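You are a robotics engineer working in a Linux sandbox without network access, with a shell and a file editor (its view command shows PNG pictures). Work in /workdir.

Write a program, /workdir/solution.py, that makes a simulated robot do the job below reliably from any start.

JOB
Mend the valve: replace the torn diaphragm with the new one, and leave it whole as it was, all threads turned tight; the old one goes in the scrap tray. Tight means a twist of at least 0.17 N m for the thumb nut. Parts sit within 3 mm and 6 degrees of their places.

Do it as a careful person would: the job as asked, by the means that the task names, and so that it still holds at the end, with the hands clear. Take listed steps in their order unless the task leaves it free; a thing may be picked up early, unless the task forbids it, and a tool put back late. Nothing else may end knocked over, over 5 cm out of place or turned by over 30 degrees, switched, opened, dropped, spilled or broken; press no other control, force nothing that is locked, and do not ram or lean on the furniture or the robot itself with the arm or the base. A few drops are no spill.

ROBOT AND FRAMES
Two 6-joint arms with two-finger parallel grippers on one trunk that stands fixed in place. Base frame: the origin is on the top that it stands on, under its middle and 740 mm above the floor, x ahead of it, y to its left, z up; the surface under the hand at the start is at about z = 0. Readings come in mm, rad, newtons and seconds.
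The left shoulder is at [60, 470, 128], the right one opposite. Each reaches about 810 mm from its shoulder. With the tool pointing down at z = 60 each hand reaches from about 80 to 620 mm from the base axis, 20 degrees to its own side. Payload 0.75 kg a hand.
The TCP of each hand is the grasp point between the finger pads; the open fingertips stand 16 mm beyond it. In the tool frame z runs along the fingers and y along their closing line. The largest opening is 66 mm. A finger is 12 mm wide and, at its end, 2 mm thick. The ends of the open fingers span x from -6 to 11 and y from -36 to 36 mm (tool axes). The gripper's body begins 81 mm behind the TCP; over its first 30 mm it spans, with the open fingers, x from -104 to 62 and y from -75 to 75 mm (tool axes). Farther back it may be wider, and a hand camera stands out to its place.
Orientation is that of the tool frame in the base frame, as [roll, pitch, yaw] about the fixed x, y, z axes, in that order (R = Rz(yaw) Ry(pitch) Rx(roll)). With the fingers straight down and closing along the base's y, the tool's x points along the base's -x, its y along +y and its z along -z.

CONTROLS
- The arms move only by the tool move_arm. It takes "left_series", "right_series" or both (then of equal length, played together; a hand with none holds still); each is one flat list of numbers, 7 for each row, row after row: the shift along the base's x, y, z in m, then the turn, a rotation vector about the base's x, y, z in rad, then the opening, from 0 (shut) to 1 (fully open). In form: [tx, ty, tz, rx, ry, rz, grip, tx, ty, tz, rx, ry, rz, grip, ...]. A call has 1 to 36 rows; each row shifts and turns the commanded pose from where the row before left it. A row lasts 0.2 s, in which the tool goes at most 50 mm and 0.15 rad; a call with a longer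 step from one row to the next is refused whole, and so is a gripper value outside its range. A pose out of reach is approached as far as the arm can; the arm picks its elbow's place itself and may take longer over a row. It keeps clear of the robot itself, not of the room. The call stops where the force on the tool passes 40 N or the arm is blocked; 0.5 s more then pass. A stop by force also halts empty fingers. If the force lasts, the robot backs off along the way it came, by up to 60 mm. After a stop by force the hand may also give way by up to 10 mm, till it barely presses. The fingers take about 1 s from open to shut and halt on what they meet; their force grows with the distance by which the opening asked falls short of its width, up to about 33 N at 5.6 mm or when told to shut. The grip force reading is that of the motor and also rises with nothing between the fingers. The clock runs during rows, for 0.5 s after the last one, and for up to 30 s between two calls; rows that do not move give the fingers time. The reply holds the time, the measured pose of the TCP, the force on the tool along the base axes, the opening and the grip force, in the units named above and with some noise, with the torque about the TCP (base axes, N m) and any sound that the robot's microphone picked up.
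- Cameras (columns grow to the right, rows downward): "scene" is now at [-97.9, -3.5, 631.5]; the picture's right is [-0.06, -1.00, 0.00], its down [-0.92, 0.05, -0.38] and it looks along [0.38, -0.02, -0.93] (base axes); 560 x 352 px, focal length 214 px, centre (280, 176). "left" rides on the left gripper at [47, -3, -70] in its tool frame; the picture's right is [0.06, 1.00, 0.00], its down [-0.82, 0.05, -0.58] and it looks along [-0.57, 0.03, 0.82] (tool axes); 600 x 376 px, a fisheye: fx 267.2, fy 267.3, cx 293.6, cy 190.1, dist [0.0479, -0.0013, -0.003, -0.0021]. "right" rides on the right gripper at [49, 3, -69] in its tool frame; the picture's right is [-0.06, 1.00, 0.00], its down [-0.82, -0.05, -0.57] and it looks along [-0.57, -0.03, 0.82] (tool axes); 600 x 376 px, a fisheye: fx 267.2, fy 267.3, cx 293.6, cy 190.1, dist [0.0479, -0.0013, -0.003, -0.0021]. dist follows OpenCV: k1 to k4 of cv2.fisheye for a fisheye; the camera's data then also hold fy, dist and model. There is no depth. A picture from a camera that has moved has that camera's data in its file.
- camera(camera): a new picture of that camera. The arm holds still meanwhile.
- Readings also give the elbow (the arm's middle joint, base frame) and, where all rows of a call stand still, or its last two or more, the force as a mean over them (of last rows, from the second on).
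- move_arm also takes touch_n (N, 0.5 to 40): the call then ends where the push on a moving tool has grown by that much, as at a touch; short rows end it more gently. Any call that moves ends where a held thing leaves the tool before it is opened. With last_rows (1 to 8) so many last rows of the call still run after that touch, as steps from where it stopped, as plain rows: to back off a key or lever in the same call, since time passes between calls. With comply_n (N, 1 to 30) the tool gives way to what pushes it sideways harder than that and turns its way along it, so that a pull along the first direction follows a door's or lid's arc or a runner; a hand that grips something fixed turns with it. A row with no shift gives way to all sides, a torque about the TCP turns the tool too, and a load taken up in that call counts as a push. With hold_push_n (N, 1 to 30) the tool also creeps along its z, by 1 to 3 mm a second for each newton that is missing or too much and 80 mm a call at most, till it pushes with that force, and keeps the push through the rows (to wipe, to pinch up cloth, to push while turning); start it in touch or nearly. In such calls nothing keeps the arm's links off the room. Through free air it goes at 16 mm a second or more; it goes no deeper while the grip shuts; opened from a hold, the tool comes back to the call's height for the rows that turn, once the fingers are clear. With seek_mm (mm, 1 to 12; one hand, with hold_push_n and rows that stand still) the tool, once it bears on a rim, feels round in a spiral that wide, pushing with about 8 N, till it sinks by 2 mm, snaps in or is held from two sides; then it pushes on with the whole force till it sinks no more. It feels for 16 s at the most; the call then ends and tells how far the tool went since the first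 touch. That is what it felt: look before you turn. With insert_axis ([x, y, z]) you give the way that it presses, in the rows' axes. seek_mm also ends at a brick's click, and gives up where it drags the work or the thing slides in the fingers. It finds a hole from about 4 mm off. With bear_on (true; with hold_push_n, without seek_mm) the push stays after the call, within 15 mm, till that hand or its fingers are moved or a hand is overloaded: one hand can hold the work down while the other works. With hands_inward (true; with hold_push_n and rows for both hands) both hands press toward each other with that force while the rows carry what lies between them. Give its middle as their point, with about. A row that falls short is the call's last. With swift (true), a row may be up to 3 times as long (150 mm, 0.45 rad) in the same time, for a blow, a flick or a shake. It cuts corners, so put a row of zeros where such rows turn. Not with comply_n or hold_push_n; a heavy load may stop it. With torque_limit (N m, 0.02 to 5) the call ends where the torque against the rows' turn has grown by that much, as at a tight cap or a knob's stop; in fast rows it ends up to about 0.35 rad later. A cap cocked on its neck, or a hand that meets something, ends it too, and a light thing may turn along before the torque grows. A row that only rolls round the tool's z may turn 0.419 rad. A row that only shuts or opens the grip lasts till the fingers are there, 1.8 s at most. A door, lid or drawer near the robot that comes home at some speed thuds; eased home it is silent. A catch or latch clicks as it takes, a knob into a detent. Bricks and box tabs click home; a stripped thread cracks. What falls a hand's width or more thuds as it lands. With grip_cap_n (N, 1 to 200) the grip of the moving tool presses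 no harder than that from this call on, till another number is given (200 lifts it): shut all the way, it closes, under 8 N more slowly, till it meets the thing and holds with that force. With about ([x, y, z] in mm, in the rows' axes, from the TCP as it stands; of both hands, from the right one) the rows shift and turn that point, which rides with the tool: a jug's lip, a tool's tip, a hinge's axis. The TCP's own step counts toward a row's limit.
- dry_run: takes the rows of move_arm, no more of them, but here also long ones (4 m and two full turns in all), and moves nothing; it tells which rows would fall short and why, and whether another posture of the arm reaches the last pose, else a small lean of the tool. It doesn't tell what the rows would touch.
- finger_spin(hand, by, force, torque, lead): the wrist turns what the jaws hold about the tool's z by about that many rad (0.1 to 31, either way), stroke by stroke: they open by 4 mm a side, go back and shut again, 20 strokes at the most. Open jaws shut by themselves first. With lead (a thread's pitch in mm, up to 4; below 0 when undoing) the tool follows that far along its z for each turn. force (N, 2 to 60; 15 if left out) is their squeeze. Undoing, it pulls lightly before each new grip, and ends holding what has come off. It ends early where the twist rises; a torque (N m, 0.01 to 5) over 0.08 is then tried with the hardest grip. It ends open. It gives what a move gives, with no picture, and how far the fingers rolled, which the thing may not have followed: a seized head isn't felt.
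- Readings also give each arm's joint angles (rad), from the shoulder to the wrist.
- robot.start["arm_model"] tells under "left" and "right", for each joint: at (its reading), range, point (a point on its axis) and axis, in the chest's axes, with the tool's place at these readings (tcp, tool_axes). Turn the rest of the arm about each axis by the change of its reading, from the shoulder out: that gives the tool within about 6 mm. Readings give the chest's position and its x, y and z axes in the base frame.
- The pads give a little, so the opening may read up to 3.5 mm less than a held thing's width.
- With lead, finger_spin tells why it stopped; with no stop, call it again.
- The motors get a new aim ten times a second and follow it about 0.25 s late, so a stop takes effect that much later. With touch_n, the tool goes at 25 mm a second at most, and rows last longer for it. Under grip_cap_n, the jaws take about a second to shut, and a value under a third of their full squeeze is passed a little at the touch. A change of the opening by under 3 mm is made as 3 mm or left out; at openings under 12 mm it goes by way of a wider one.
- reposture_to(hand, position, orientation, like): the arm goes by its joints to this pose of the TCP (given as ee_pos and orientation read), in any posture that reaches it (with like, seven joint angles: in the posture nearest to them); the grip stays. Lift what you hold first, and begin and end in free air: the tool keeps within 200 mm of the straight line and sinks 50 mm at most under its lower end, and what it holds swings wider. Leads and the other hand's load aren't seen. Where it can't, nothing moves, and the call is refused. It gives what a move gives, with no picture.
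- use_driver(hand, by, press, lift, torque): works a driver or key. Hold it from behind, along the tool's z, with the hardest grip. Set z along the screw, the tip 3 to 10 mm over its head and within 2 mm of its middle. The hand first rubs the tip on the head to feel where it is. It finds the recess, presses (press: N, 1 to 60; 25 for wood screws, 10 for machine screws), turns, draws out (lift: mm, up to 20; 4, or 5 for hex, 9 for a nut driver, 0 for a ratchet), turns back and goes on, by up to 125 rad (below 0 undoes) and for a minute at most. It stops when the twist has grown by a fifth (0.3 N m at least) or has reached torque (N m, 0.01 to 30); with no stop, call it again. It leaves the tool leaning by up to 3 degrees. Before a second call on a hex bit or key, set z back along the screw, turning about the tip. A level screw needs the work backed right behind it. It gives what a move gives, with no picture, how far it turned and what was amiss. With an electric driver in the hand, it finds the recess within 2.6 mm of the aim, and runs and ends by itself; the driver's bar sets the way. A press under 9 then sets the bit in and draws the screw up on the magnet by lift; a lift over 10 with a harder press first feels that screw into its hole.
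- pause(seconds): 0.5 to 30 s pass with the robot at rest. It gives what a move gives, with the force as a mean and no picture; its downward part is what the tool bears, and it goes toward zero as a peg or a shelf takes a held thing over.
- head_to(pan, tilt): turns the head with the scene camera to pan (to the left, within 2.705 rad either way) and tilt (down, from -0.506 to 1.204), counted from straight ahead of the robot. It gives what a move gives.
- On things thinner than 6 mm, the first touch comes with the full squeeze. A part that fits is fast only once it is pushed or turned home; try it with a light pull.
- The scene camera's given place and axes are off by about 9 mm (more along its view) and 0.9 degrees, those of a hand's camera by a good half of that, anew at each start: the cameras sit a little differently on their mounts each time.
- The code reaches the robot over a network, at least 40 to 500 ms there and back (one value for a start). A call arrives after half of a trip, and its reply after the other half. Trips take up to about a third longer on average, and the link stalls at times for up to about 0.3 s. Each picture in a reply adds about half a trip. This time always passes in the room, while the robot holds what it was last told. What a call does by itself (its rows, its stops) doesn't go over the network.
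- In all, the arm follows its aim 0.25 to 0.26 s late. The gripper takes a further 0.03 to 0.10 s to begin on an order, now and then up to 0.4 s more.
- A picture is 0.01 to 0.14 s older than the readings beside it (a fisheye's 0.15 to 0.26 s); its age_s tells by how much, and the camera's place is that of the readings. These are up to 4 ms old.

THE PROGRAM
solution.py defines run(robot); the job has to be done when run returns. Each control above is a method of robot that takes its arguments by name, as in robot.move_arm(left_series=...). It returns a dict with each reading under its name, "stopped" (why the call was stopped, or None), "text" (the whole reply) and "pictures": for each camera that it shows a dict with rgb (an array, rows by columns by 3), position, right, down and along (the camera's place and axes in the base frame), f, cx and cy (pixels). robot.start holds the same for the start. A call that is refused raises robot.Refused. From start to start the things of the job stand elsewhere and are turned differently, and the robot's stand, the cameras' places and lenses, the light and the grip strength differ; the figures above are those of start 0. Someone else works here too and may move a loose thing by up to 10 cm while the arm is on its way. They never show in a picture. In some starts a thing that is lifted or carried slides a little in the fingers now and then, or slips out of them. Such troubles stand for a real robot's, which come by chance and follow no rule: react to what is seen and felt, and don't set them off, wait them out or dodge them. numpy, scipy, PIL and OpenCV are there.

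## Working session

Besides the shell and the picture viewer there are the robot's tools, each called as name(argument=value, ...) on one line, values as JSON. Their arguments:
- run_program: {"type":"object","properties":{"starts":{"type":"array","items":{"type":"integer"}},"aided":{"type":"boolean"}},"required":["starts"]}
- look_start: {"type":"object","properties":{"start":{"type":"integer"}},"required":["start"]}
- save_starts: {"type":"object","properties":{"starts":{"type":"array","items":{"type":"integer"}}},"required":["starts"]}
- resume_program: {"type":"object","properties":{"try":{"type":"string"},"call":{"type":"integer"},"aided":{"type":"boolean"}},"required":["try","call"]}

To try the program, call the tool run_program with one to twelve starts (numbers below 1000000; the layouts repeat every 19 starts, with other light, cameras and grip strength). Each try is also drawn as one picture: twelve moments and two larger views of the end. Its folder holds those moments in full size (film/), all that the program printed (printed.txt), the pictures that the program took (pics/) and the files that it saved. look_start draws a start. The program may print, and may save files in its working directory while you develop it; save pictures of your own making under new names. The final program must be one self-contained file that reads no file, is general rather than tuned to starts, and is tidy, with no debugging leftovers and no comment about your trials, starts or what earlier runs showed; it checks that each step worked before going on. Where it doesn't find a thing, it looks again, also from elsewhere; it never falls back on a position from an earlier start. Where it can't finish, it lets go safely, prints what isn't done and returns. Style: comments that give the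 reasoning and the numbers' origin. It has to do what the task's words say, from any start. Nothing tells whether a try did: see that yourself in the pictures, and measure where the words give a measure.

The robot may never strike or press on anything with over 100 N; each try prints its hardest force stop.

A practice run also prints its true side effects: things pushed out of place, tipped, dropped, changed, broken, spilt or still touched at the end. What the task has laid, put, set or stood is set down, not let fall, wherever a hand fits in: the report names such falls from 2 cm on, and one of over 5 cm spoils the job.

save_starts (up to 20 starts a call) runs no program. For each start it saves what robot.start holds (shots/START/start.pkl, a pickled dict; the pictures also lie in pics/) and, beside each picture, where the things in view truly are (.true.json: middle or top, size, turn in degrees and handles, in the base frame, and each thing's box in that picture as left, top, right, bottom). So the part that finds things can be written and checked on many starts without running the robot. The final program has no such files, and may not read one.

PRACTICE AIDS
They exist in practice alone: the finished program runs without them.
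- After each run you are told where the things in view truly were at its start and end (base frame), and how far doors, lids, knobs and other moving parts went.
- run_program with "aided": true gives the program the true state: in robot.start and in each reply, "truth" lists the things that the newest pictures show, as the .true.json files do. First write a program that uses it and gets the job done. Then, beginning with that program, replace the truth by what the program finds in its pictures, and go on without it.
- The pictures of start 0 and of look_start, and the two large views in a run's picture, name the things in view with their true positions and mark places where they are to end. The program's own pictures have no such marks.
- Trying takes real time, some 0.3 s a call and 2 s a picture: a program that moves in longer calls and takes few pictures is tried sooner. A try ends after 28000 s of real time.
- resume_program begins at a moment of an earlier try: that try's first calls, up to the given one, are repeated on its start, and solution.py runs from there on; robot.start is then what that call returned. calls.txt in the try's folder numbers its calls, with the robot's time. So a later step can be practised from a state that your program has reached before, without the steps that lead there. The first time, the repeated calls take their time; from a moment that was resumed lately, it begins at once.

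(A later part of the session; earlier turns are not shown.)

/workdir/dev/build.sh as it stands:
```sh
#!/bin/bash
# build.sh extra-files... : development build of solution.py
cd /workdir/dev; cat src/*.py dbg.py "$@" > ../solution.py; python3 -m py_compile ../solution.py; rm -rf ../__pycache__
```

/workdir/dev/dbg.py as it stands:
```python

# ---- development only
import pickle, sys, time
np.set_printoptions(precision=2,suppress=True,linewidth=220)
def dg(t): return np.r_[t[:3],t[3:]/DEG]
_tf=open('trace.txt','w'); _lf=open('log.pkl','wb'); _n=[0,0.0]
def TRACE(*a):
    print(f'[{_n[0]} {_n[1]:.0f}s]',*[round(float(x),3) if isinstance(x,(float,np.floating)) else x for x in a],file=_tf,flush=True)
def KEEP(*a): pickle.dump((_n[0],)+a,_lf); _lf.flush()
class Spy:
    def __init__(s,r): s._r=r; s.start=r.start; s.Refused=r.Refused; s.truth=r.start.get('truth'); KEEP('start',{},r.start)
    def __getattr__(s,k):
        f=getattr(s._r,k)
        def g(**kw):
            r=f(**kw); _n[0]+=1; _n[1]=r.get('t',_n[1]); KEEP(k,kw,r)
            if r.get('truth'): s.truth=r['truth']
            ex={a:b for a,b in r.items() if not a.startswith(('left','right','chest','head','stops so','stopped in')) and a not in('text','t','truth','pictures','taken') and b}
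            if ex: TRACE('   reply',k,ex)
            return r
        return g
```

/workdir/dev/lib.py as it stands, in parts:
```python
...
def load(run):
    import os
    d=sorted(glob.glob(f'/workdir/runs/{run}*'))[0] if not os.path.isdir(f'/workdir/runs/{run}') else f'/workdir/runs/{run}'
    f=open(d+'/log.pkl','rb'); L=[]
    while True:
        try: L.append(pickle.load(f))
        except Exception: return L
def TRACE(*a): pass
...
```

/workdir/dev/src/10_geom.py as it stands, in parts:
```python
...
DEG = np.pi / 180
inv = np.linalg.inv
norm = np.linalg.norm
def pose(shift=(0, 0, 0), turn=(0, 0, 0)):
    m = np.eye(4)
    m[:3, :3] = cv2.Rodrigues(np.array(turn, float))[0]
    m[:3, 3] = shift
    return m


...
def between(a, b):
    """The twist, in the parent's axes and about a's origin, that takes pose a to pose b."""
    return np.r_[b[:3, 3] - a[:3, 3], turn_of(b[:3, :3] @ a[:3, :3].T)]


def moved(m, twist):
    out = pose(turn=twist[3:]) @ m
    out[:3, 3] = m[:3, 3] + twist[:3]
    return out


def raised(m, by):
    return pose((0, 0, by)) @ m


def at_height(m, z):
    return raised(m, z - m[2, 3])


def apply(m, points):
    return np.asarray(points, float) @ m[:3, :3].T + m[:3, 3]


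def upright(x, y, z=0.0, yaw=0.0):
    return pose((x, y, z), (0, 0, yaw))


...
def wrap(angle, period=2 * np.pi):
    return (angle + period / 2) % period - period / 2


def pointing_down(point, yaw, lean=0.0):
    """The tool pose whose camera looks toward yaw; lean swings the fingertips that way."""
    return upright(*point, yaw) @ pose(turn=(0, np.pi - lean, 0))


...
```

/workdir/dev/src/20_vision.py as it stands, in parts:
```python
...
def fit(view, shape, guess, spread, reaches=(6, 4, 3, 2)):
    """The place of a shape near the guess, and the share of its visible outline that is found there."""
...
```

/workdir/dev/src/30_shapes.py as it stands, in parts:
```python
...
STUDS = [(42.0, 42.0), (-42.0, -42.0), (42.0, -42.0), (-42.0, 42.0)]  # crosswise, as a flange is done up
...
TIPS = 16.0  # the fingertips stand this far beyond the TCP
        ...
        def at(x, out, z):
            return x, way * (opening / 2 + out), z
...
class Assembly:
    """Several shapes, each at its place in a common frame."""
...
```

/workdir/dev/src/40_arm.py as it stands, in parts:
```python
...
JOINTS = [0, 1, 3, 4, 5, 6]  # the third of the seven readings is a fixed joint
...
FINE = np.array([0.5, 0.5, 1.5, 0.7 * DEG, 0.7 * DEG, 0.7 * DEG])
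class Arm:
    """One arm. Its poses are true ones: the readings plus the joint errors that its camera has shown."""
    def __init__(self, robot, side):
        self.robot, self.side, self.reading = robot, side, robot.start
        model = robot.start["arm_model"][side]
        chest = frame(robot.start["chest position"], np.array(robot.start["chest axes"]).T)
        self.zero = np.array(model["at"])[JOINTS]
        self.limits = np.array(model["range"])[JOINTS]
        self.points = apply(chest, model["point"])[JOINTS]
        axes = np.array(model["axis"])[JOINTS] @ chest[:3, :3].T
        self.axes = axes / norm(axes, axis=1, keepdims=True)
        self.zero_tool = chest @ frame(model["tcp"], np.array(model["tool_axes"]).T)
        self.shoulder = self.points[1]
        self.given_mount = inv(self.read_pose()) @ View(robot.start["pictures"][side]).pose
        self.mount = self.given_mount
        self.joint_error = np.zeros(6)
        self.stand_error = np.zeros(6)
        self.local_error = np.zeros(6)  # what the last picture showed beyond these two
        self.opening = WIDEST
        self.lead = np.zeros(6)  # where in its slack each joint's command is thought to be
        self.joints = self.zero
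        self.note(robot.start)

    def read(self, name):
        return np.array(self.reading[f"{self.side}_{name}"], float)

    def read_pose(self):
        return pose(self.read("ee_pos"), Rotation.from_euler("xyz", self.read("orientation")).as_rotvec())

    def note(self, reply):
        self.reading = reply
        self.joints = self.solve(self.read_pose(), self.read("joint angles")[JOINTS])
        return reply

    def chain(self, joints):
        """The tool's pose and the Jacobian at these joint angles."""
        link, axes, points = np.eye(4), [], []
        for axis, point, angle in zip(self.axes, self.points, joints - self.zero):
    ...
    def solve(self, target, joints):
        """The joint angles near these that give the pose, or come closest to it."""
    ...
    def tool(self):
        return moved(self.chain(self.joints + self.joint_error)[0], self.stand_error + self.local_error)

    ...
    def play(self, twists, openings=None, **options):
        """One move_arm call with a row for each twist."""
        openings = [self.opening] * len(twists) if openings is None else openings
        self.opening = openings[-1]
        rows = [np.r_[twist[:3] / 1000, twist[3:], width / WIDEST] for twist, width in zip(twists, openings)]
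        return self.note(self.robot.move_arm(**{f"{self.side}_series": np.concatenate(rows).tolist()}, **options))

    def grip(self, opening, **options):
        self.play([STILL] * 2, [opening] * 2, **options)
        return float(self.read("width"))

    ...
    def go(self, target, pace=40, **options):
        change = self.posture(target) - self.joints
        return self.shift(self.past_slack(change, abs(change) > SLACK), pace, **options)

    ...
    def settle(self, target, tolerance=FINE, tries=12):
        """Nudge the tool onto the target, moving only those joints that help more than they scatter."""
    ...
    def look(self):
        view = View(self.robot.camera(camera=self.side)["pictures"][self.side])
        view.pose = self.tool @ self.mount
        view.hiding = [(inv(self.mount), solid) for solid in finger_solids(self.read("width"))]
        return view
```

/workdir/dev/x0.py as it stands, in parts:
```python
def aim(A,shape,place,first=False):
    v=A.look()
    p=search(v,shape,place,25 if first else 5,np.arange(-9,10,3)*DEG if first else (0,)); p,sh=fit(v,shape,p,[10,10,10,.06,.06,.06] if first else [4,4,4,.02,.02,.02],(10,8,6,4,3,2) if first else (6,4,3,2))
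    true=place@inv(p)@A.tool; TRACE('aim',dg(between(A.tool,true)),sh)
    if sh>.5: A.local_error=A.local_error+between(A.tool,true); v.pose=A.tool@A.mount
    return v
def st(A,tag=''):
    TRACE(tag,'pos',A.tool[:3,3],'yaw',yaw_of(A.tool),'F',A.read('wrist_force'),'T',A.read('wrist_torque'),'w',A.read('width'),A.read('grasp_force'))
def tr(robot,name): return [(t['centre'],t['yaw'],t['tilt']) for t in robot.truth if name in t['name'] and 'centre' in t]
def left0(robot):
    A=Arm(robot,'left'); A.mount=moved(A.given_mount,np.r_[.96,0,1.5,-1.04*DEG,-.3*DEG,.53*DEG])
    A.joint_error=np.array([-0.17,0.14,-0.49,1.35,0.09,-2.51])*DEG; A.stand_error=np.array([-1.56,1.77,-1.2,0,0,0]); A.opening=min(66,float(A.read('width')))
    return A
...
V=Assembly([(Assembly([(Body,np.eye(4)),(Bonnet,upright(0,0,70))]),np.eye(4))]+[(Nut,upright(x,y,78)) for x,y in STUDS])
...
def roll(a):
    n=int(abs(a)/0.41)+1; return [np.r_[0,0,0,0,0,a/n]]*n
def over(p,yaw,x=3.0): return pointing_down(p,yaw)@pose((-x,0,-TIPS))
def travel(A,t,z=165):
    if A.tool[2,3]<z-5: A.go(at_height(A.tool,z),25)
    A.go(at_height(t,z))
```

```bash
cd /workdir; ls runs runs/009*; cut -c1-220 runs/009*/trace.txt | grep -v settle | head -70; grep -n "left the tool" runs/009*/trace.txt | cut -c1-200; tail -5 runs/009*/trace.txt | cut -c1-250
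```

```text
runs:
002_start0
003_start0
004_start11
004_start3
004_start7
005_start0
006_start0
007_start0
008_start0
009_start0

runs/009_start0:
calls.txt
film
film.png
log.pkl
pics
printed.txt
solution.py
trace.txt
[2 2s] aim [-0.66 -0.5   0.17 -0.17  0.2   0.11] 0.96
[5 8s] aim [ 0.71  1.66 -0.42  0.48 -0.22  0.02] 0.937
[7 10s]  pos [298.89 141.27 103.24] yaw -3.039 F [ 0.  -1.   1.8] T [ 0.12  0.06 -0.04] w 33.0 0.1
[8 12s] STROKE 0 0 78.217 [0.62 0.47 0.26] [ 0.43 -1.05  0.46] 22.3 [ 2.8 -3.   1. ]
[12 18s] STROKE 0 1 78.433 [-0.47 -0.44 -1.4 ] [ 0.13 -1.57 -1.74] 23.2 [0.8 1.  0.3]
[17 25s] STROKE 0 2 78.65 [-0.4  -0.04 -0.41] [ 0.08 -1.57  0.35] 23.8 [ 1.7 -1.4  0.2]
[22 32s] STROKE 0 3 78.867 [ 0.44  0.75 -0.58] [ 0.19 -1.76 -0.64] 22.1 [ 3.4 -0.2  0.4]
[26 38s] STROKE 0 4 79.083 [-0.08 -0.25  0.75] [ 0.15 -2.81 -0.23] 22.2 [ 5.1 -3.8 -5.9]
[28 42s] STROKE 0 5 79.3 [1.13 1.74 0.76] [ 0.25 -1.61  0.09] 23.4 [ 4.1 -1.3 -2.5]
[31 46s] aim [-0.01  0.24  0.   -0.04 -0.19  0.04] 0.88
[31 46s] NUT 5 79.3 [302.01 142.06  79.48] 0.945 [([302.0, 142.0, 87.0], 15.0, 0)]
[32 47s] STROKE 0 6 79.517 [0.24 0.62 0.37] [ 0.25 -2.73 -0.32] 22.3 [ 6.1 -4.7 -7.2]
[34 52s] STROKE 0 7 79.733 [0.54 0.52 0.28] [ 0.15 -2.93 -0.51] 22.3 [ 6.1 -4.7 -7.4]
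[36 56s] STROKE 0 8 79.95 [0.53 0.43 0.39] [ 0.02 -3.12 -0.11] 22.2 [ 5.  -5.8 -6.5]
[38 61s] STROKE 0 9 80.167 [-0.07 -0.27  0.5 ] [ 0.23 -1.42  0.09] 23.6 [ 6.6 -7.6 -5.7]
[40 64s] STROKE 0 10 80.383 [-0.16 -0.17  0.64] [ 0.12 -1.43  0.31] 23.8 [ 7.5 -7.9 -9.9]
[42 68s] STROKE 0 11 80.6 [-0.66 -0.08  0.25] [ 0.03 -2.32 -0.27] 22.2 [ 5.5 -4.9 -7.4]
[45 71s] aim [ 0.19 -0.14  0.06  0.09  0.17 -0.04] 0.868
[45 71s] NUT 11 80.6 [302.02 142.02  80.87] 0.893 [([302.0, 142.0, 88.0], 152.0, 0)]
[46 73s] STROKE 0 12 80.817 [-0.66 -0.13  0.8 ] [-0.38 -3.07  0.07] 22.2 [ 4.  -5.4 -7.2]
[48 78s] STROKE 0 13 81.033 [-0.16  0.17  0.91] [-0.27 -2.87  0.4 ] 22.3 [ 6.6 -6.4 -5.7]
[50 82s] STROKE 0 14 81.25 [-0.26 -0.03  0.02] [ 0.04 -1.09 -0.29] 23.6 [ 6.  -8.2 -9. ]
[52 86s] STROKE 0 15 81.467 [ 0.56  0.06 -0.45] [ 0.05 -0.3  -0.67] 23.8 [ 7.3 -8.8 -9. ]
[54 90s] STROKE 0 16 81.683 [0.37 0.65 0.18] [-0.24 -1.79 -0.23] 22.2 [ 4.5 -5.9 -6.8]
[56 94s] STROKE 0 17 81.9 [-0.04  0.16  0.19] [-0.05 -2.38 -0.33] 22.2 [ 4.8 -5.5 -7. ]
[59 97s] aim [-0.24 -0.11  0.13 -0.03 -0.06 -0.  ] 0.862
[59 97s] NUT 17 81.9 [301.99 142.01  82.17] 0.891 [([302.0, 142.0, 90.0], -75.0, 0)]
[60 99s] STROKE 0 18 82.117 [-0.21 -0.42  0.87] [-0.   -2.77 -0.03] 22.3 [ 7.4 -6.1 -7.4]
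[62 104s] STROKE 0 19 82.333 [-0.31 -0.23  0.39] [ 0.29 -1.08  0.07] 23.6 [ 5.1 -6.6 -7.3]
[64 107s] STROKE 0 20 82.55 [ 0.11 -0.03  0.42] [ 0.39 -0.68  0.19] 23.8 [ 7.4 -8.4 -9. ]
[66 112s] STROKE 0 21 82.767 [ 0.28 -0.5   0.09] [ 0.39 -0.98 -0.1 ] 22.2 [ 6.2 -7.2 -7.3]
[68 115s] STROKE 0 22 82.983 [-0.31 -0.02  0.33] [ 0.1  -2.77  0.03] 22.3 [ 2.7 -4.7 -6.1]
[70 120s] STROKE 0 23 83.2 [ 0.3  -0.13  0.35] [-0.15 -3.77 -3.02] 22.2 [  5.9  -6.  -20.1]
[71 121s]    reply move_arm {'stopped': 'stopped in row 4 (left hand): the held thing left the tool; the commanded pose is now the measured one'}
[71 121s] rise 14.693 [ 0.2 -0.1 -1.1]
[72 122s] lift pos [299.36 143.5  127.73] yaw -1.679 F [ 0.1  1.3 -1.5] T [-0.09  0.   -0.02] w 0.0 24.9
[73 122s] aim [-0.7  -0.87  0.32  0.07  0.33 -0.04] 0.836
[73 122s] HELD [ 3.3   2.8  26.99] [ 0.07  0.02 -1.  ] 0.588 [301.16 147.11 101.21] [([218.0, 142.0, 86.0], -90.0, 0), ([302.0, 142.0, 91.0], 62.0, 0), ([218.0, 58.0, 85.0], -90.0, 0), ([302.0, 58.0, 86.0], -90.0, 0)]
[78 130s] down pos [ 39.3  297.45  26.43] yaw -1.567 F [-0.8  0.4  2.1] T [0.09 0.01 0.02] w 0.0 24.9
[81 133s] PUT [ 40. 300.   0.] [0. 0. 1.] 0.0 [([218.0, 142.0, 86.0], -90.0, 0), ([302.0, 142.0, 91.0], 62.0, 0), ([218.0, 58.0, 85.0], -90.0, 0), ([302.0, 58.0, 86.0], -90.0, 0)]
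[85 140s] aim [ 0.55 -0.67 -0.44 -0.38 -0.08  0.2 ] 0.918
[87 142s]  pos [220.34  58.53 105.36] yaw 0.104 F [-0.8  0.3  0.9] T [ 0.08  0.01 -0.01] w 34.0 0.1
[88 144s] STROKE 1 0 78.217 [ 0.15 -0.27 -1.86] [-0.17  2.99 -1.42] 22.2 [-1.7  0.4  2. ]
[93 151s] STROKE 1 1 78.433 [-0.96  0.14 -0.66] [-0.17  0.92 -1.66] 23.4 [-2.9  4.3 -5.3]
[98 157s] STROKE 1 2 78.65 [0.94 0.63 0.17] [ 0.03  2.59 -0.41] 23.6 [-0.5  0.8 -5.5]
[102 163s] STROKE 1 3 78.867 [-0.87 -0.55 -1.13] [-0.18  1.41 -2.13] 22.2 [-0.4  2.3 -1.3]
[108 171s] STROKE 1 4 79.083 [ 0.55  0.43 -0.6 ] [-0.29  2.12 -1.44] 23.4 [-1.5  3.  -0.8]
[112 176s] STROKE 1 5 79.3 [-0.97 -0.46  0.52] [-0.39  0.82 -0.81] 23.8 [-1.1  2.  -5.5]
[115 179s] aim [-0.17 -0.11 -0.22 -0.1   0.02 -0.22] 0.956
[115 179s] NUT 5 79.3 [217.96  57.99  79.28] 0.717 [([218.0, 58.0, 87.0], -9.0, 0)]
[119 184s] STROKE 1 6 79.517 [-0.29  0.84 -0.95] [-0.1   1.72 -1.86] 22.3 [-0.9  2.  -5.9]
[123 190s] STROKE 1 7 79.733 [0.41 0.05 0.27] [-0.02  2.04 -0.57] 23.2 [ 0.3 -0.2 -2.1]
[131 199s] STROKE 1 8 79.95 [ 0.41 -0.05  0.89] [-0.03  1.84  0.35] 23.8 [-2.1 -0.7 -4.6]
[133 203s] STROKE 1 9 80.167 [-0.39  1.73  0.71] [-0.23  0.95 -0.04] 22.3 [-1.7  1.1  0.6]
[135 206s] STROKE 1 10 80.383 [-0.79  1.04  0.83] [-0.34  0.76 -0.14] 23.4 [-1.7  1.  -1.6]
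[137 210s] STROKE 1 11 80.6 [0.22 0.34 0.35] [-0.04  1.16 -0.03] 23.8 [-0.9 -0.2 -5.1]
[140 213s] aim [-0.02  0.13 -0.05  0.06 -0.13  0.13] 0.881
[140 213s] NUT 11 80.6 [218.03  58.04  80.32] 0.782 [([218.0, 58.0, 88.0], 82.0, 0)]
[141 215s] STROKE 1 12 80.817 [-0.65 -0.38  0.22] [-0.13  1.53 -0.37] 22.3 [-0.5 -2.5 -6.1]
[143 219s] STROKE 1 13 81.033 [ 0.45  0.32 -0.08] [-0.02  1.53 -0.45] 23.2 [-0.6 -1.1 -4.6]
[145 223s] STROKE 1 14 81.25 [-0.47  0.02  0.23] [-0.23  1.03 -0.24] 23.8 [-1.4 -1.8 -4.5]
[147 226s] STROKE 1 15 81.467 [-0.27 -0.58  0.45] [0.07 2.02 0.08] 22.2 [-1.5 -2.3 -2.3]
[149 230s] STROKE 1 16 81.683 [0.45 0.02 0.47] [-0.04  1.93  0.08] 23.4 [ 0.1 -0.9 -4.5]
[151 234s] STROKE 1 17 81.9 [ 0.34 -0.47  0.67] [-0.14  1.24  0.09] 23.8 [-1.1 -2.1 -5.7]
[154 237s] aim [0.14 0.1  0.02 0.03 0.18 0.04] 0.889
[154 237s] NUT 17 81.9 [217.89  58.    81.93] 0.782 [([218.0, 58.0, 89.0], 172.0, 0)]
[155 239s] STROKE 1 18 82.117 [-0.8   0.52  0.37] [-0.46  0.72  0.23] 22.3 [-0.3  0.6 -4. ]
[157 243s] STROKE 1 19 82.333 [0.21 0.31 0.5 ] [-0.16  1.12 -0.17] 23.2 [-0.8 -0.5 -4.8]
[159 247s] STROKE 1 20 82.55 [-0.4  -0.08  0.1 ] [-0.26  1.12 -0.05] 23.8 [-0.3 -0.7 -3.9]
[161 250s] STROKE 1 21 82.767 [ 0.01 -0.29  0.84] [-0.26  1.52  0.16] 22.3 [-0.2 -2.1 -2.2]
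39:[71 121s]    reply move_arm {'stopped': 'stopped in row 4 (left hand): the held thing left the tool; the commanded pose is now the measured one'}
88:[166 259s]    reply move_arm {'stopped': 'stopped in row 4 (left hand): the held thing left the tool; the commanded pose is now the measured one'}
156:[288 425s]    reply move_arm {'stopped': 'stopped in row 3 (left hand): the held thing left the tool; the commanded pose is now the measured one'}
202:[366 556s]    reply move_arm {'stopped': 'stopped in row 4 (left hand): the held thing left the tool; the commanded pose is now the measured one'}
[383 577s] settle 1 [-0.35 -0.37 -0.16 -0.27 -0.05 -0.23]
[384 579s] shut pos [259.35  96.67 132.66] yaw -1.569 F [0.3 0.5 5.4] T [-0.03  0.28  0.  ] w 29.2 32.8
[386 581s]  pos [258.89  97.98 137.74] yaw -1.572 F [  2.5  -6.3 -33.2] T [-0.31 -0.15  0.  ] w 29.2 32.3
[387 581s] [([260.0, 101.0, 111.0], -90.0, 0)]
[388 582s]    reply move_arm {'stopped': 'stopped in row 3 (left hand): the force on the tool passed its limit at 42 N (the readings are from after the stop); the commanded pose is now the measured one'}
```

View /workdir/start0/pics/000_scene.png

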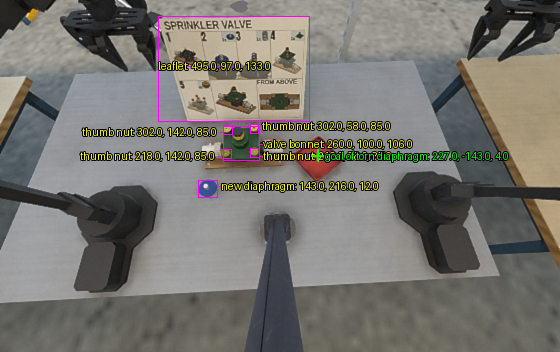

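```bash
cd /workdir/dev; cat > x1.py <<'EOF'
def rollz(A,a):
    n=int(abs(a)/0.41)+1; return [np.r_[0,0,0,-A.read_pose()[:3,2]*a/n]]*n
def run(robot):
    robot=Spy(robot); A=left0(robot)
    A.go(pointing_down((218,142,200),-45*DEG)); aim(A,V,G,True)
    spots=[(40,300),(40,230),(110,290),(30,160)]
    for i,(x,y) in enumerate(STUDS):
        b=np.arctan2(y+100-470,x+200); mid=wrap(np.arctan2(-y,-x)-b); lo=max(mid-39*DEG,-169*DEG); hi=min(mid+39*DEG,167*DEG); yaw=lo+b; S=hi-lo
        x+=260;y+=100; A.opening=33
        Vk=Assembly([V.members[0]]+V.members[i+1:]); V3=Assembly([V.members[0]]+V.members[i+2:])
        travel(A,over((x,y,0),yaw),185); A.go(over((x,y,106),yaw,1),20); aim(A,Vk,G); A.settle(over((x,y,103),yaw,1),FINE*2)
        z=78; at=lambda z:over((x,y,z+9.5),yaw+S/2,1.0)@pose(turn=(0,0,S/2))
        A.go(at(z),8); st(A)
        for k in range(int(6.9*2*np.pi/S)):
            t=at(z); e=between(A.tool,t)
            if abs(e/FINE).max()>3.5 or abs(e[2])>2.5: A.settle(t,FINE*[2,2,1,2,2,2]); e=between(A.tool,t)
            tw=[Z]+rollz(A,S); A.play(tw,[0]*len(tw)); e2=between(A.tool,t); w=A.read('width'); F=A.read('wrist_force')
            z=min(84,z+S/2/np.pi)
            TRACE('STROKE',i,k,z,e[:3],e2[:3],w,F,A.read('wrist_torque')[2])
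            if A.reading['stopped'] or w<20: return
            tw=[Z]+rollz(A,-S)+[e*0.5]; A.play(tw,[32]*len(tw))
            if k%8==7 or z>83.5:
                A.play([Z]); v=aim(A,V3,G); p,sh=fit(v,Nut,upright(x,y,z),[.2,.2,2,.003,.003,.003]); TRACE('NUT',k,z,p[:3,3],sh,[t for t in tr(robot,'nut') if norm(np.array(t[0][:2])-(x,y))<9]); 
        t=over((x,y,84+8),yaw+S/2,3); A.go(t); A.settle(t); A.grip(0); st(A,'shut')
        for d in (7,4,4,10):
            A.play([np.r_[0,0,d/3,0,0,0]]*3+[Z]*2); st(A,'pull')
            if A.read('wrist_force')[2]<-13: return
        v=aim(A,V3,G)
        p,sh=fit(v,Nut,A.tool@pose((3,0,24),(0,np.pi,0)),[2,2,3,.05,.05,.005]); h=inv(A.tool)@p; TRACE('HELD',h[:3,3],h[:3,2],sh,p[:3,3],tr(robot,'nut'))
        t=over((*spots[i],h[2,3]-TIPS),-90*DEG); travel(A,t,185); A.local_error*=0; A.go(raised(t,20)); A.settle(raised(t,15),FINE*2); A.go(raised(t,-1),5); st(A,'down'); A.grip(34); A.go(raised(A.tool,40),15); v=A.look()
        p,sh=fit(v,Nut,upright(*spots[i]),[2,2,3,.05,.05,.005]); TRACE('PUT',p[:3,3],p[:3,2],sh,tr(robot,'nut'))
    A.opening=45; t=over((260,100,118),-90*DEG); travel(A,t,185); aim(A,Assembly(V.members[:1]),G); TRACE(tr(robot,'bonnet')); A.settle(raised(t,35),FINE*2); A.go(t,10); A.settle(t); A.grip(0); st(A,'shut'); A.look()
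    for k in range(3):
        if A.go(raised(t,20*k+20),5): return
        st(A); A.look(); TRACE(tr(robot,'bonnet'))
    t=over((115,115,48),-90*DEG); travel(A,t,200); A.go(raised(t,20)); A.settle(raised(t,15),FINE*2); A.go(raised(t,-1),5); st(A,'down'); A.grip(45); A.go(raised(A.tool,60),15); A.look(); TRACE(tr(robot,'bonnet'))
    A.opening=66; A.go(at_height(A.tool,170))
    for yaw,d,z in ((-90,50,170),(-130,20,140),(-45,20,140),(0,50,130),(30,20,170),(-90,0,130)):
        yaw*=DEG; A.go(pointing_down((260-d*np.cos(yaw),100-d*np.sin(yaw),z),yaw)); v=A.look(); KEEP('pose',v.pose,A.mount)
    TRACE([t for t in robot.truth if 'spring' in t['name'] or 'torn' in t['name']])
    robot.camera(camera='scene')
EOF
./build.sh x0.py x1.py
```

```text
(no output)
```

run_program(starts=[0], aided=true)

```text
start 0: the program ran to its end; ended at 390 s after 287 calls; force stops 0; side effects: none; picture: runs/010_start0/film.png
truly, at the start (base frame, mm): new diaphragm middle [143.0, 216.0, 12.0], turned 10.0 degrees; valve bonnet middle [260.0, 100.0, 106.0], turned -90.0 degrees; thumb nut middle [218.0, 142.0, 85.0], turned -90.0 degrees; thumb nut middle [302.0, 142.0, 85.0], turned -90.0 degrees; thumb nut middle [218.0, 58.0, 85.0], turned -90.0 degrees; thumb nut middle [302.0, 58.0, 85.0], turned -90.0 degrees; scrap tray top [227.0, -143.0, 4.0], turned -54.0 degrees; leaflet middle [495.0, 97.0, 133.0], turned -92.0 degrees
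truly, at the end (base frame, mm): new diaphragm middle [143.0, 216.0, 12.0], turned 10.0 degrees; valve bonnet middle [260.0, 100.0, 106.0], turned -90.0 degrees; thumb nut middle [218.0, 142.0, 86.0], turned -90.0 degrees; thumb nut middle [39.0, 300.0, 8.0], turned 180.0 degrees; thumb nut middle [218.0, 58.0, 91.0], turned 35.0 degrees; thumb nut middle [302.0, 58.0, 86.0], turned -90.0 degrees; scrap tray top [227.0, -143.0, 4.0], turned -54.0 degrees; scrap tray middle [227.0, -143.0, 11.0], turned -54.0 degrees; leaflet middle [495.0, 97.0, 133.0], turned -92.0 degrees
```

```bash
cd /workdir; cut -c1-200 runs/010*/trace.txt | grep -v settle | sed -n '22,56p'; echo ...; tail -22 runs/010*/trace.txt | cut -c1-200
```

```text
[81 112s] aim [ 0.24 -0.33 -0.   -0.03  0.12 -0.04] 0.898
[81 112s] NUT 15 81.467 [302.01 142.09  81.35] 0.87 [([302.0, 142.0, 89.0], 48.0, 0)]
[85 117s] STROKE 0 16 81.683 [ 0.04 -0.26 -1.38] [-0.61 -0.54 -2.28] 23.2 [ 2.4 -0.9 -6.4] -0.03
[90 124s] STROKE 0 17 81.9 [ 0.32 -0.76  0.13] [-0.45  0.06 -0.29] 22.2 [ 0.7 -0.7 -8.5] 0.0
[95 130s] STROKE 0 18 82.117 [ 0.29 -0.64  1.12] [-0.82 -2.1  -0.05] 22.2 [ 5.7 -5.8 -8.3] 0.0
[100 138s] STROKE 0 19 82.333 [0.72 0.24 1.36] [-0.35 -0.28  1.82] 23.6 [ 3.2 -4.7 -0.2] -0.02
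[104 144s] STROKE 0 20 82.55 [ 0.15 -0.07  0.41] [-0.51 -0.59  0.37] 23.7 [-0.4 -0.2  0.3] -0.04
[106 148s] STROKE 0 21 82.767 [ 1.3  -1.37  0.77] [-0.46  0.99  0.83] 22.2 [ 0.4 -1.5 -0.4] 0.0
[108 152s] STROKE 0 22 82.983 [-0.48  0.91  1.32] [-1.04 -2.31  1.81] 22.3 [-0.2  0.5 -0.9] -0.05
[113 159s] STROKE 0 23 83.2 [ 0.41 -0.87 -0.28] [-0.18 -0.34 -0.43] 23.7 [ 2.7 -2.2 -2.7] -0.02
[116 161s] aim [-0.23 -0.02  0.21  0.03 -0.19 -0.02] 0.884
[116 161s] NUT 23 83.2 [302.   142.    83.31] 0.944 [([302.0, 142.0, 91.0], -46.0, 0)]
[120 166s] STROKE 0 24 83.417 [ 0.23 -0.33  0.81] [-0.47 -2.66  0.64] 22.3 [-2.7  5.7  0.7] 0.02
[124 172s] STROKE 0 25 83.633 [ 0.13 -0.92  0.73] [-0.46 -1.18  0.07] 22.3 [ 3.2 -3.3 -7.2] -0.03
[127 176s] aim [ 0.21  0.21 -0.04 -0.01  0.04  0.02] 0.898
[127 176s] NUT 25 83.633 [301.94 142.08  83.67] 0.926 [([302.0, 142.0, 91.0], 104.0, 0)]
[133 183s] STROKE 0 26 83.85 [ 0.47 -0.54 -0.59] [-0.4  -0.02 -1.23] 23.6 [ 3.2 -4.1 -8.7] -0.04
[136 185s] aim [-0.04 -0.16 -0.23  0.06  0.02  0.01] 0.908
[136 185s] NUT 26 83.85 [302.   142.02  83.93] 0.945 [([302.0, 142.0, 91.0], -178.0, 0)]
[139 189s] STROKE 0 27 84 [-0.51 -0.29  0.55] [-0.3  -1.46  0.1 ] 23.7 [ 2.  -2.5 -4.9] 0.0
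[142 192s] aim [-0.03 -0.3   0.12  0.04  0.08 -0.06] 0.899
[142 192s] NUT 27 84 [302.   141.96  84.06] 0.926 [([302.0, 142.0, 91.0], -103.0, 0)]
[146 197s] STROKE 0 28 84 [ 0.83 -0.07  0.96] [-0.14 -0.3   0.32] 22.1 [ 2.  -2.1  0.1] -0.02
[149 200s] aim [-0.18  0.26  0.09 -0.06 -0.01  0.02] 0.898
[149 200s] NUT 28 84 [301.95 142.1   84.53] 0.875 [([302.0, 142.0, 92.0], -28.0, 0)]
[152 204s] STROKE 0 29 84 [-0.69  0.05  0.4 ] [-0.74 -2.56  0.78] 22.3 [-1.6  3.6  1.3] 0.0
[155 207s] aim [ 0.28 -0.08 -0.66  0.13  0.09 -0.  ] 0.887
[155 207s] NUT 29 84 [302.06 141.69  83.89] 0.929 [([302.0, 142.0, 92.0], 56.0, 0)]
[156 209s] STROKE 0 30 84 [ 0.06 -1.05  2.08] [-0.39  0.02  1.34] 23.8 [0.4 0.7 0.8] -0.02
[159 211s] aim [-0.17  0.33  0.78 -0.15 -0.29  0.06] 0.87
[159 211s] NUT 30 84 [301.92 142.04  84.58] 0.893 [([302.0, 142.0, 92.0], 134.0, 0)]
[165 218s] shut pos [299.59 140.49 108.04] yaw -2.356 F [ 2.6 -1.6 -0.4] T [-0.11 -0.03  0.  ] w 23.8 33.2
[166 220s] pull pos [298.97 140.99 110.64] yaw -2.358 F [ 3.5 -6.  -4.5] T [-0.18 -0.15 -0.03] w 23.8 33.2
[167 222s] pull pos [297.93 143.18 115.55] yaw -2.355 F [-0.5 -0.7 -1.5] T [-0.06 -0.07 -0.04] w 23.8 33.6
[168 223s] pull pos [297.9  143.28 118.76] yaw -2.355 F [ 0.  -0.1 -1.5] T [-0.08 -0.07 -0.03] w 23.8 32.6
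...
[250 337s] settle 3 [ 0.17 -0.77  1.01 -0.44 -0.26  0.33]
[251 339s] STROKE 1 15 81.467 [ 0.17 -0.77  1.01] [ 0.57  1.81 -1.04] 23.8 [ 1.4 -3.9 -7.2] -0.05
[254 342s] aim [-0.18 -0.11  0.02 -0.02 -0.15 -0.1 ] 0.9
[254 342s] NUT 15 81.467 [217.97  58.    81.39] 0.764 [([218.0, 58.0, 89.0], 34.0, 0)]
[256 344s] settle 2 [-0.26 -0.26 -0.22 -0.01 -0.18 -0.08]
[257 346s] STROKE 1 16 81.683 [-0.26 -0.26 -0.22] [ 0.9   1.56 -1.22] 22.3 [  4.  -12.3 -10.6] -0.04
[261 351s] settle 3 [-0.55  0.15 -0.2  -0.27 -0.39  0.04]
[262 352s] STROKE 1 17 81.9 [-0.55  0.15 -0.2 ] [0.6  1.97 0.09] 22.2 [ 1.4 -7.3 -3.6] -0.02
[264 356s] STROKE 1 18 82.117 [ 0.51 -1.1  -0.5 ] [ 0.57  0.83 -1.5 ] 22.3 [ 0.1 -3.6  0.3] -0.05
[266 360s] STROKE 1 19 82.333 [-0.16  0.48 -1.96] [ 0.67  1.34 -1.91] 23.4 [ 0.7 -2.9  0.5] -0.04
[269 364s] settle 2 [-0.67  0.64  0.45  0.31 -0.01  0.03]
[270 366s] STROKE 1 20 82.55 [-0.67  0.64  0.45] [ 0.92  1.14 -0.01] 23.8 [ 0.9 -4.2 -7.7] -0.03
[274 371s] settle 3 [-0.74 -0.46  1.5  -0.59 -0.14  0.21]
[275 372s] STROKE 1 21 82.767 [-0.74 -0.46  1.5 ] [0.61 1.38 1.06] 22.2 [-0.3 -4.5  0.1] -0.06
[277 376s] STROKE 1 22 82.983 [ 0.51 -0.39  1.36] [0.85 1.54 2.25] 23.6 [ 1.8 -5.4  0.1] 0.0
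[279 380s] STROKE 1 23 83.2 [-0.06 -0.23  1.14] [0.78 1.41 0.71] 23.8 [ 0.2 -3.6 -0.6] -0.04
[282 383s] aim [-0.08 -0.05  0.01 -0.01 -0.04  0.02] 0.867
[282 383s] NUT 23 83.2 [217.96  58.    83.13] 0.75 [([218.0, 58.0, 90.0], -101.0, 0)]
[284 385s] settle 2 [-0.08  0.77  0.21  0.24  0.13  0.19]
[285 387s] STROKE 1 24 83.417 [-0.08  0.77  0.21] [ 0.97  1.8  -0.29] 22.2 [ 2.1 -7.6 -6.1] -0.02
[287 390s]    reply move_arm {'stopped': 'stopped in row 5 (left hand): the held thing left the tool; the commanded pose is now the measured one'}
[287 390s] STROKE 1 25 83.633 [ 0.69 -1.37 -2.3 ] [ 1.27 -1.85 -6.89] 0.0 [-1.9  2.3 -0.6] 0.01
```

```bash
cd /workdir/dev; cat > t5.py <<'EOF'
from lib import *
np.set_printoptions(precision=4)
L=load('010')
for e in L:
    if e[1]=='move_arm' and 277<=e[0]<=287:
        r=e[3]; rows=np.array(e[2]['left_series']).reshape(-1,7)
        print(e[0],r['t'],'sum',rows[:,:3].sum(0)*1000,rows[:,3:6].sum(0),'|',r['left_ee_pos'],r['left_orientation'],r['left_joint angles'],r['left_wrist_force'],r['left_width'])
print(L[-1][3]['text'])
print(L[-1][3].keys())
EOF
python3 t5.py
```

```text
277 376.4 sum [0. 0. 0.] [-0.024  -0.0633  1.3597] | [221.3, 59.1, 106.6] [-3.112, 0.058, -1.653] [1.22, 0.356, 0.0, 1.492, -0.052, 1.332, 2.719] [1.8, -5.4, 0.1] 23.6
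278 378.4 sum [ 0.2542 -0.1958  0.6791] [ 0.0332  0.0742 -1.3596] | [222.2, 60.9, 107.9] [3.086, 0.033, -3.006] [1.215, 0.356, 0.0, 1.489, -0.045, 1.346, 1.363] [0.3, -1.9, 0.6] 32.5
279 380.1 sum [0. 0. 0.] [-0.0342 -0.081   1.3585] | [221.4, 59.2, 108.4] [-3.105, 0.067, -1.653] [1.223, 0.358, 0.0, 1.484, -0.063, 1.344, 2.726] [0.2, -3.6, -0.6] 23.8
280 382.1 sum [-0.0283 -0.1142  0.5688] [ 0.0371  0.0892 -1.3562] | [223.1, 60.3, 108.0] [3.086, 0.042, -3.007] [1.216, 0.358, 0.0, 1.485, -0.054, 1.344, 1.365] [-0.1, -2.4, -0.3] 31.8
281 382.9 sum [0. 0. 0.] [0. 0. 0.] | [222.9, 60.7, 107.5] [3.084, 0.042, -3.007] [1.216, 0.358, 0.0, 1.487, -0.054, 1.344, 1.365] [0.2, -2.7, -0.4] 31.8
283 384.0 sum [-0.6292  0.0108  1.9096] [-0.0433  0.0137  0.0034] | [222.0, 60.7, 105.6] [3.119, 0.02, -2.996] [1.204, 0.34, 0.0, 1.52, -0.024, 1.3, 1.354] [1.9, -3.6, 0.0] 31.8
284 385.0 sum [ 0.0589 -0.1531  3.4854] [-0.0073 -0.0027 -0.0078] | [222.2, 60.0, 108.9] [3.129, 0.023, -3.007] [1.204, 0.332, 0.0, 1.524, -0.024, 1.293, 1.346] [1.7, -3.2, -0.2] 31.8
285 386.7 sum [0. 0. 0.] [-0.0287 -0.0212  1.3609] | [221.2, 58.9, 109.5] [-3.102, 0.026, -1.656] [1.218, 0.333, 0.0, 1.518, -0.049, 1.295, 2.716] [2.1, -7.6, -6.1] 22.2
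286 388.7 sum [-0.0392  0.3867  0.1056] [ 0.0588  0.0318 -1.3581] | [221.5, 62.1, 111.7] [3.11, 0.033, -3.005] [1.211, 0.333, 0.0, 1.511, -0.038, 1.321, 1.358] [0.0, -0.4, 0.2] 32.2
287 390.4 sum [0. 0. 0.] [-0.0386 -0.0487  1.3599] | [221.0, 62.5, 116.4] [-3.098, 0.056, -1.653] [1.223, 0.333, 0.0, 1.496, -0.065, 1.346, 2.726] [-1.9, 2.3, -0.6] 0.0
t: 390.4
left_ee_pos: [221.0, 62.5, 116.4]
left_orientation: [-3.098, 0.056, -1.653]
left_wrist_force: [-1.9, 2.3, -0.6]
left_wrist_torque: [-0.11, -0.04, 0.01]
left_width: 0.0
left_grasp_force: 24.8
left_joint angles: [1.223, 0.333, 0.0, 1.496, -0.065, 1.346, 2.726]
left_elbow: [113.1, 324.9, 392.0]
right_ee_pos: [300.7, -470.3, 324.8]
right_orientation: [-3.138, -0.014, -3.138]
right_wrist_force: [-0.6, -0.4, 0.1]
right_wrist_torque: [0.01, -0.02, 0.0]
right_width: 66.0
right_grasp_force: 0.1
right_joint angles: [0.002, -0.333, 0.0, 1.588, -0.003, 1.901, -0.003]
right_elbow: [18.1, -469.9, 431.1]
left joints allow a turn about the tool's z of: [5.76, -0.175]
chest position: [-0.1, -0.0, 128.0]
chest axes: [[1.0, 0.0, 0.0], [0.0, 1.0, 0.0], [0.0, 0.0, 1.0]]
head pan, tilt: [-0.056, 1.182]
stopped in row 5 (left hand): the held thing left the tool; the commanded pose is now the measured one
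dict_keys(['stopped', 'text', 't', 'left_ee_pos', 'left_orientation', 'left_wrist_force', 'left_wrist_torque', 'left_width', 'left_grasp_force', 'left_joint angles', 'left_elbow', 'right_ee_pos', 'right_orientation', 'right_wrist_force', 'right_wrist_torque', 'right_width', 'right_grasp_force', 'right_joint angles', 'right_elbow', "left joints allow a turn about the tool's z of", 'chest position', 'chest axes', 'head pan, tilt', 'stopped in row 5 (left hand)', 'truth', 'pictures'])
```

```bash
cd /workdir/dev; cat > t5.py <<'EOF'
from lib import *
np.set_printoptions(precision=1)
class R: pass
for run in ('010','009'):
    L=load(run); r=R(); r.start=L[0][3]; A=Arm(r,'left'); C=A.read_pose(); D=[];T=[];Q=[]; O=[]
    for e in L:
        if e[1]=='move_arm':
            rep=e[3]; A.note(rep)
            for row in np.array(e[2]['left_series']).reshape(-1,7): C=moved(C,np.r_[row[:3]*1000,row[3:6]])
            if rep['stopped']: break
            qc=A.solve(C,A.joints); J=A.chain(A.joints)[1].copy(); J[:3]/=1000
            D.append(qc-A.joints); T.append(J.T@np.r_[A.read('wrist_force'),A.read('wrist_torque')]); Q.append(A.joints)
    D=np.array(D)*1e3;T=np.array(T);Q=np.array(Q)
    for j in range(6):
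        X=np.c_[T[:,j],np.ones(len(T)),np.cos(Q[:,5]),np.sin(Q[:,5])]; c=np.linalg.lstsq(X,D[:,j],rcond=None)[0]; print(run,j,c,'res',(X@c-D[:,j]).std().round(2),'sd',D[:,j].std().round(2),'T sd',T[:,j].std().round(3))
EOF
python3 t5.py
```

```text
010 0 [-2.  -0.1  5.9 -7.9] res 3.03 sd 7.24 T sd 0.254
010 1 [-2.4 -8.8 11.9  3.7] res 8.86 sd 11.96 T sd 0.964
010 2 [ -5.6   2.6 -12.4  -9.6] res 4.93 sd 13.1 T sd 0.7
010 3 [-10.4   0.8  -7.7  16.1] res 2.81 sd 12.86 T sd 0.124
010 4 [ -7.7 -18.9  18.6   9.8] res 6.68 sd 16.68 T sd 0.62
010 5 [-91.5   0.6   7.9 -13.9] res 5.66 sd 12.5 T sd 0.024
009 0 [ -1.2  -3.6   7.4 -10.7] res 2.23 sd 4.11 T sd 0.32
009 1 [ -4.3 -15.7  22.6  -2.5] res 7.39 sd 12.52 T sd 1.486
009 2 [ -2.8  23.7 -26.7  20.6] res 2.9 sd 13.73 T sd 0.636
009 3 [-7.4 -0.5 -8.3 11.8] res 2.4 sd 4.12 T sd 0.145
009 4 [ -3.8 -35.2  37.5 -18.9] res 3.52 sd 22.88 T sd 0.809
009 5 [-12.9  -8.   17.5 -24.1] res 3.11 sd 8.46 T sd 0.026
```

```bash
cd /workdir/dev; cat > t5.py <<'EOF'
from lib import *
np.set_printoptions(precision=1)
class R: pass
for run in ('010','009'):
    L=load(run); r=R(); r.start=L[0][3]; A=Arm(r,'left'); C0=A.read_pose(); S=[]; P=np.zeros(3); Rr=np.eye(4)
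    for e in L:
        if e[1]=='move_arm':
            rep=e[3]; A.note(rep)
            for row in np.array(e[2]['left_series']).reshape(-1,7): P=P+row[:3]*1000; Rr=pose(turn=row[3:6])@Rr
            if rep['stopped']: break
            J=A.chain(A.joints)[1].copy(); Jm=J.copy(); Jm[:3]/=1000
            S.append((P,Rr,A.read_pose(),inv(J),Jm.T@np.r_[A.read('wrist_force'),A.read('wrist_torque')],A.joints))
    T=np.array([s[4] for s in S])
    def Dm(x):
        c0=moved(C0,x); out=[]
        for P,Rr,M,Ji,_,_ in S:
            C=Rr@c0; C[:3,3]=c0[:3,3]+P; out.append(Ji@between(M,C))
        return np.array(out)*1e3
    def res(x,show=False):
        D=Dm(x); o=[]
        for j in range(6):
            X=np.c_[T[:,j],np.ones(len(T))*(j in(1,2,4))]; c=np.linalg.lstsq(X,D[:,j],rcond=None)[0]; o.append(X@c-D[:,j])
            if show: print(run,j,c,'res',o[-1].std().round(2),'sd',D[:,j].std().round(2))
        return np.concatenate(o)
    o=least_squares(res,np.zeros(6),x_scale=[1,1,1,.005,.005,.005]); print(o.x[:3],o.x[3:]*1e3, Rotation.from_matrix(moved(C0,o.x)[:3,:3]).as_euler('xyz').round(4).tolist()); res(o.x,True)
for s in range(19):
    st=pickle.load(open(f'/workdir/shots/{s}/start.pkl','rb')); print(s,st['left_orientation'],st['right_orientation'],st['left_ee_pos'],st['right_ee_pos'])
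EOF
python3 t5.py
```

```text
[-0.1  0.3  7.2] [ -8.1 -15.7   1.1] [-3.1381, 0.0037, 3.141]
010 0 [-3.7  0. ] res 3.08 sd 3.21
010 1 [ -2.1 -17.9] res 8.39 sd 8.64
010 2 [-5.4 -9.7] res 5.06 sd 6.32
010 3 [-9.8  0. ] res 2.76 sd 3.1
010 4 [-7.1  3. ] res 6.24 sd 7.64
010 5 [-88.5   0. ] res 5.53 sd 5.92
[-19.2  25.4   2. ] [-15.5 -17.3  -1.9] [-3.1308, 0.0053, 3.1381]
009 0 [-1.1  0. ] res 2.69 sd 2.71
009 1 [  -1.7 -109.4] res 8.26 sd 8.62
009 2 [ -2.3 135.7] res 3.69 sd 3.97
009 3 [-26.9   0. ] res 4.19 sd 4.81
009 4 [ -7.5 -45.9] res 4.36 sd 7.5
009 5 [-57.3   0. ] res 3.96 sd 4.24
0 [3.137, -0.012, 3.14] [-3.138, -0.012, -3.138] [352.8, 303.6, 292.0] [300.7, -470.3, 324.7]
1 [3.126, -0.007, 3.136] [-3.129, -0.011, -3.138] [274.6, 89.1, 290.4] [269.4, -101.6, 290.9]
2 [3.133, -0.011, -3.14] [-3.14, -0.01, 3.141] [246.4, 338.8, 345.2] [300.7, -470.2, 324.8]
3 [3.14, -0.012, 3.136] [-3.133, -0.012, -3.14] [396.4, 470.4, 286.9] [319.1, -341.9, 292.1]
4 [3.133, -0.01, 3.14] [-3.14, -0.014, -3.14] [315.1, 275.2, 292.2] [300.2, -470.4, 324.1]
5 [3.13, -0.01, 3.138] [-3.126, -0.009, -3.138] [300.0, 187.3, 313.3] [278.2, -77.7, 290.2]
6 [3.134, -0.014, -3.141] [-3.14, -0.012, 3.14] [355.6, 350.7, 291.9] [300.6, -470.2, 324.4]
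7 [3.131, -0.01, 3.138] [-3.126, -0.009, -3.138] [292.4, 198.7, 291.5] [283.3, -56.3, 290.1]
8 [3.136, -0.011, -3.141] [-3.14, -0.014, -3.138] [328.1, 323.1, 315.1] [300.5, -470.1, 324.4]
9 [3.13, -0.01, 3.138] [-3.128, -0.009, -3.136] [310.4, 168.6, 291.2] [276.8, -80.2, 290.7]
10 [3.131, -0.009, 3.139] [-3.141, -0.01, -3.138] [272.8, 225.6, 326.9] [300.6, -469.6, 324.9]
11 [3.129, -0.009, 3.138] [-3.129, -0.011, -3.137] [302.1, 184.1, 291.0] [277.2, -78.6, 290.8]
12 [3.133, -0.009, 3.14] [-3.14, -0.012, 3.14] [272.4, 226.3, 332.0] [300.4, -470.7, 324.6]
13 [3.129, -0.01, 3.138] [-3.129, -0.007, -3.136] [293.3, 196.8, 291.2] [278.8, -75.9, 291.0]
14 [3.135, -0.01, 3.142] [-3.14, -0.012, 3.14] [297.6, 359.5, 292.3] [300.5, -470.1, 324.6]
15 [3.129, -0.009, 3.138] [-3.126, -0.009, -3.138] [278.3, 218.6, 292.0] [283.2, -56.9, 290.2]
16 [3.138, -0.014, -3.141] [-3.14, -0.012, 3.138] [344.7, 394.9, 291.9] [300.6, -470.3, 324.4]
17 [3.133, -0.01, 3.14] [3.14, -0.012, -3.14] [328.7, 258.8, 291.6] [300.4, -469.6, 324.5]
18 [3.135, -0.012, 3.14] [-3.14, -0.014, 3.141] [322.7, 265.7, 292.2] [300.2, -470.4, 324.2]
```

```bash
cd /workdir/dev; python3 - <<'EOF'
import re
s=open('src/40_arm.py').read()
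s=s.replace('''        self.joints = self.zero
        self.note(robot.start)
''','''        self.joints = self.zero
        # The robot starts commanded straight down and sags by under a degree from there.
        self.commanded_axis = np.array([0.0, 0.0, -1.0])
        self.note(robot.start)
''')
s=s.replace('''        self.joints = self.solve(self.read_pose(), self.read("joint angles")[JOINTS])
        return reply
''','''        self.joints = self.solve(self.read_pose(), self.read("joint angles")[JOINTS])
        axis = self.read_pose()[:3, 2]
        if reply.get("stopped") or norm(axis - self.commanded_axis) > 0.08:  # a stop resets the command
            self.commanded_axis = axis
        return reply
''')
s=s.replace('''        self.opening = openings[-1]
        rows =''','''        self.opening = openings[-1]
        for twist in twists:
            self.commanded_axis = apply(pose(turn=twist[3:]), self.commanded_axis)
        rows =''')
s=s.replace('''    def grip(self, opening''','''    def roll(self, angle, step=0.41):
        """Rows that turn the last joint alone, anticlockwise seen from above."""
        count = int(abs(angle) / step) + 1
        return [np.r_[0, 0, 0, -self.commanded_axis * angle / count]] * count

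    def grip(self, opening''')
open('src/40_arm.py','w').write(s)
s=open('x1.py').read()
s=s.replace('rollz(A,','A.roll(').replace('def A.roll(a)','def rollz(A,a)')
s=s.replace("z+9.5","z+7.5").replace("+[e*0.5]","").replace("if k%8==7 or z>83.5","if k%10==9").replace("A.settle(t,FINE*[2,2,1,2,2,2]); e","A.settle(raised(t,1),FINE*[2,2,1,2,2,2]); e")
open('x1.py','w').write(s)
EOF
./build.sh x0.py x1.py
```

```text
(no output)
```

run_program(starts=[0], aided=true)

```text
start 0: the program ran to its end; ended at 763 s after 529 calls; force stops 0; side effects: none; picture: runs/011_start0/film.png
truly, at the start (base frame, mm): new diaphragm middle [143.0, 216.0, 12.0], turned 10.0 degrees; valve bonnet middle [260.0, 100.0, 106.0], turned -90.0 degrees; thumb nut middle [218.0, 142.0, 85.0], turned -90.0 degrees; thumb nut middle [302.0, 142.0, 85.0], turned -90.0 degrees; thumb nut middle [218.0, 58.0, 85.0], turned -90.0 degrees; thumb nut middle [302.0, 58.0, 85.0], turned -90.0 degrees; scrap tray top [227.0, -143.0, 4.0], turned -54.0 degrees; leaflet middle [495.0, 97.0, 133.0], turned -92.0 degrees
truly, at the end (base frame, mm): new diaphragm middle [143.0, 216.0, 12.0], turned 10.0 degrees; valve spring middle [260.0, 100.0, 83.0], turned -90.0 degrees; valve bonnet middle [117.0, 114.0, 36.0], turned -90.0 degrees; thumb nut middle [31.0, 159.0, 8.0], turned 137.0 degrees; thumb nut middle [39.0, 300.0, 8.0], turned 112.0 degrees; thumb nut middle [39.0, 230.0, 8.0], turned -52.0 degrees; thumb nut middle [111.0, 289.0, 8.0], turned 44.0 degrees; torn diaphragm middle [260.0, 100.0, 76.0], turned -90.0 degrees; scrap tray top [227.0, -143.0, 4.0], turned -54.0 degrees; leaflet middle [495.0, 97.0, 133.0], turned -92.0 degrees; scrap tray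 middle [227.0, -143.0, 11.0], turned -54.0 degrees
```

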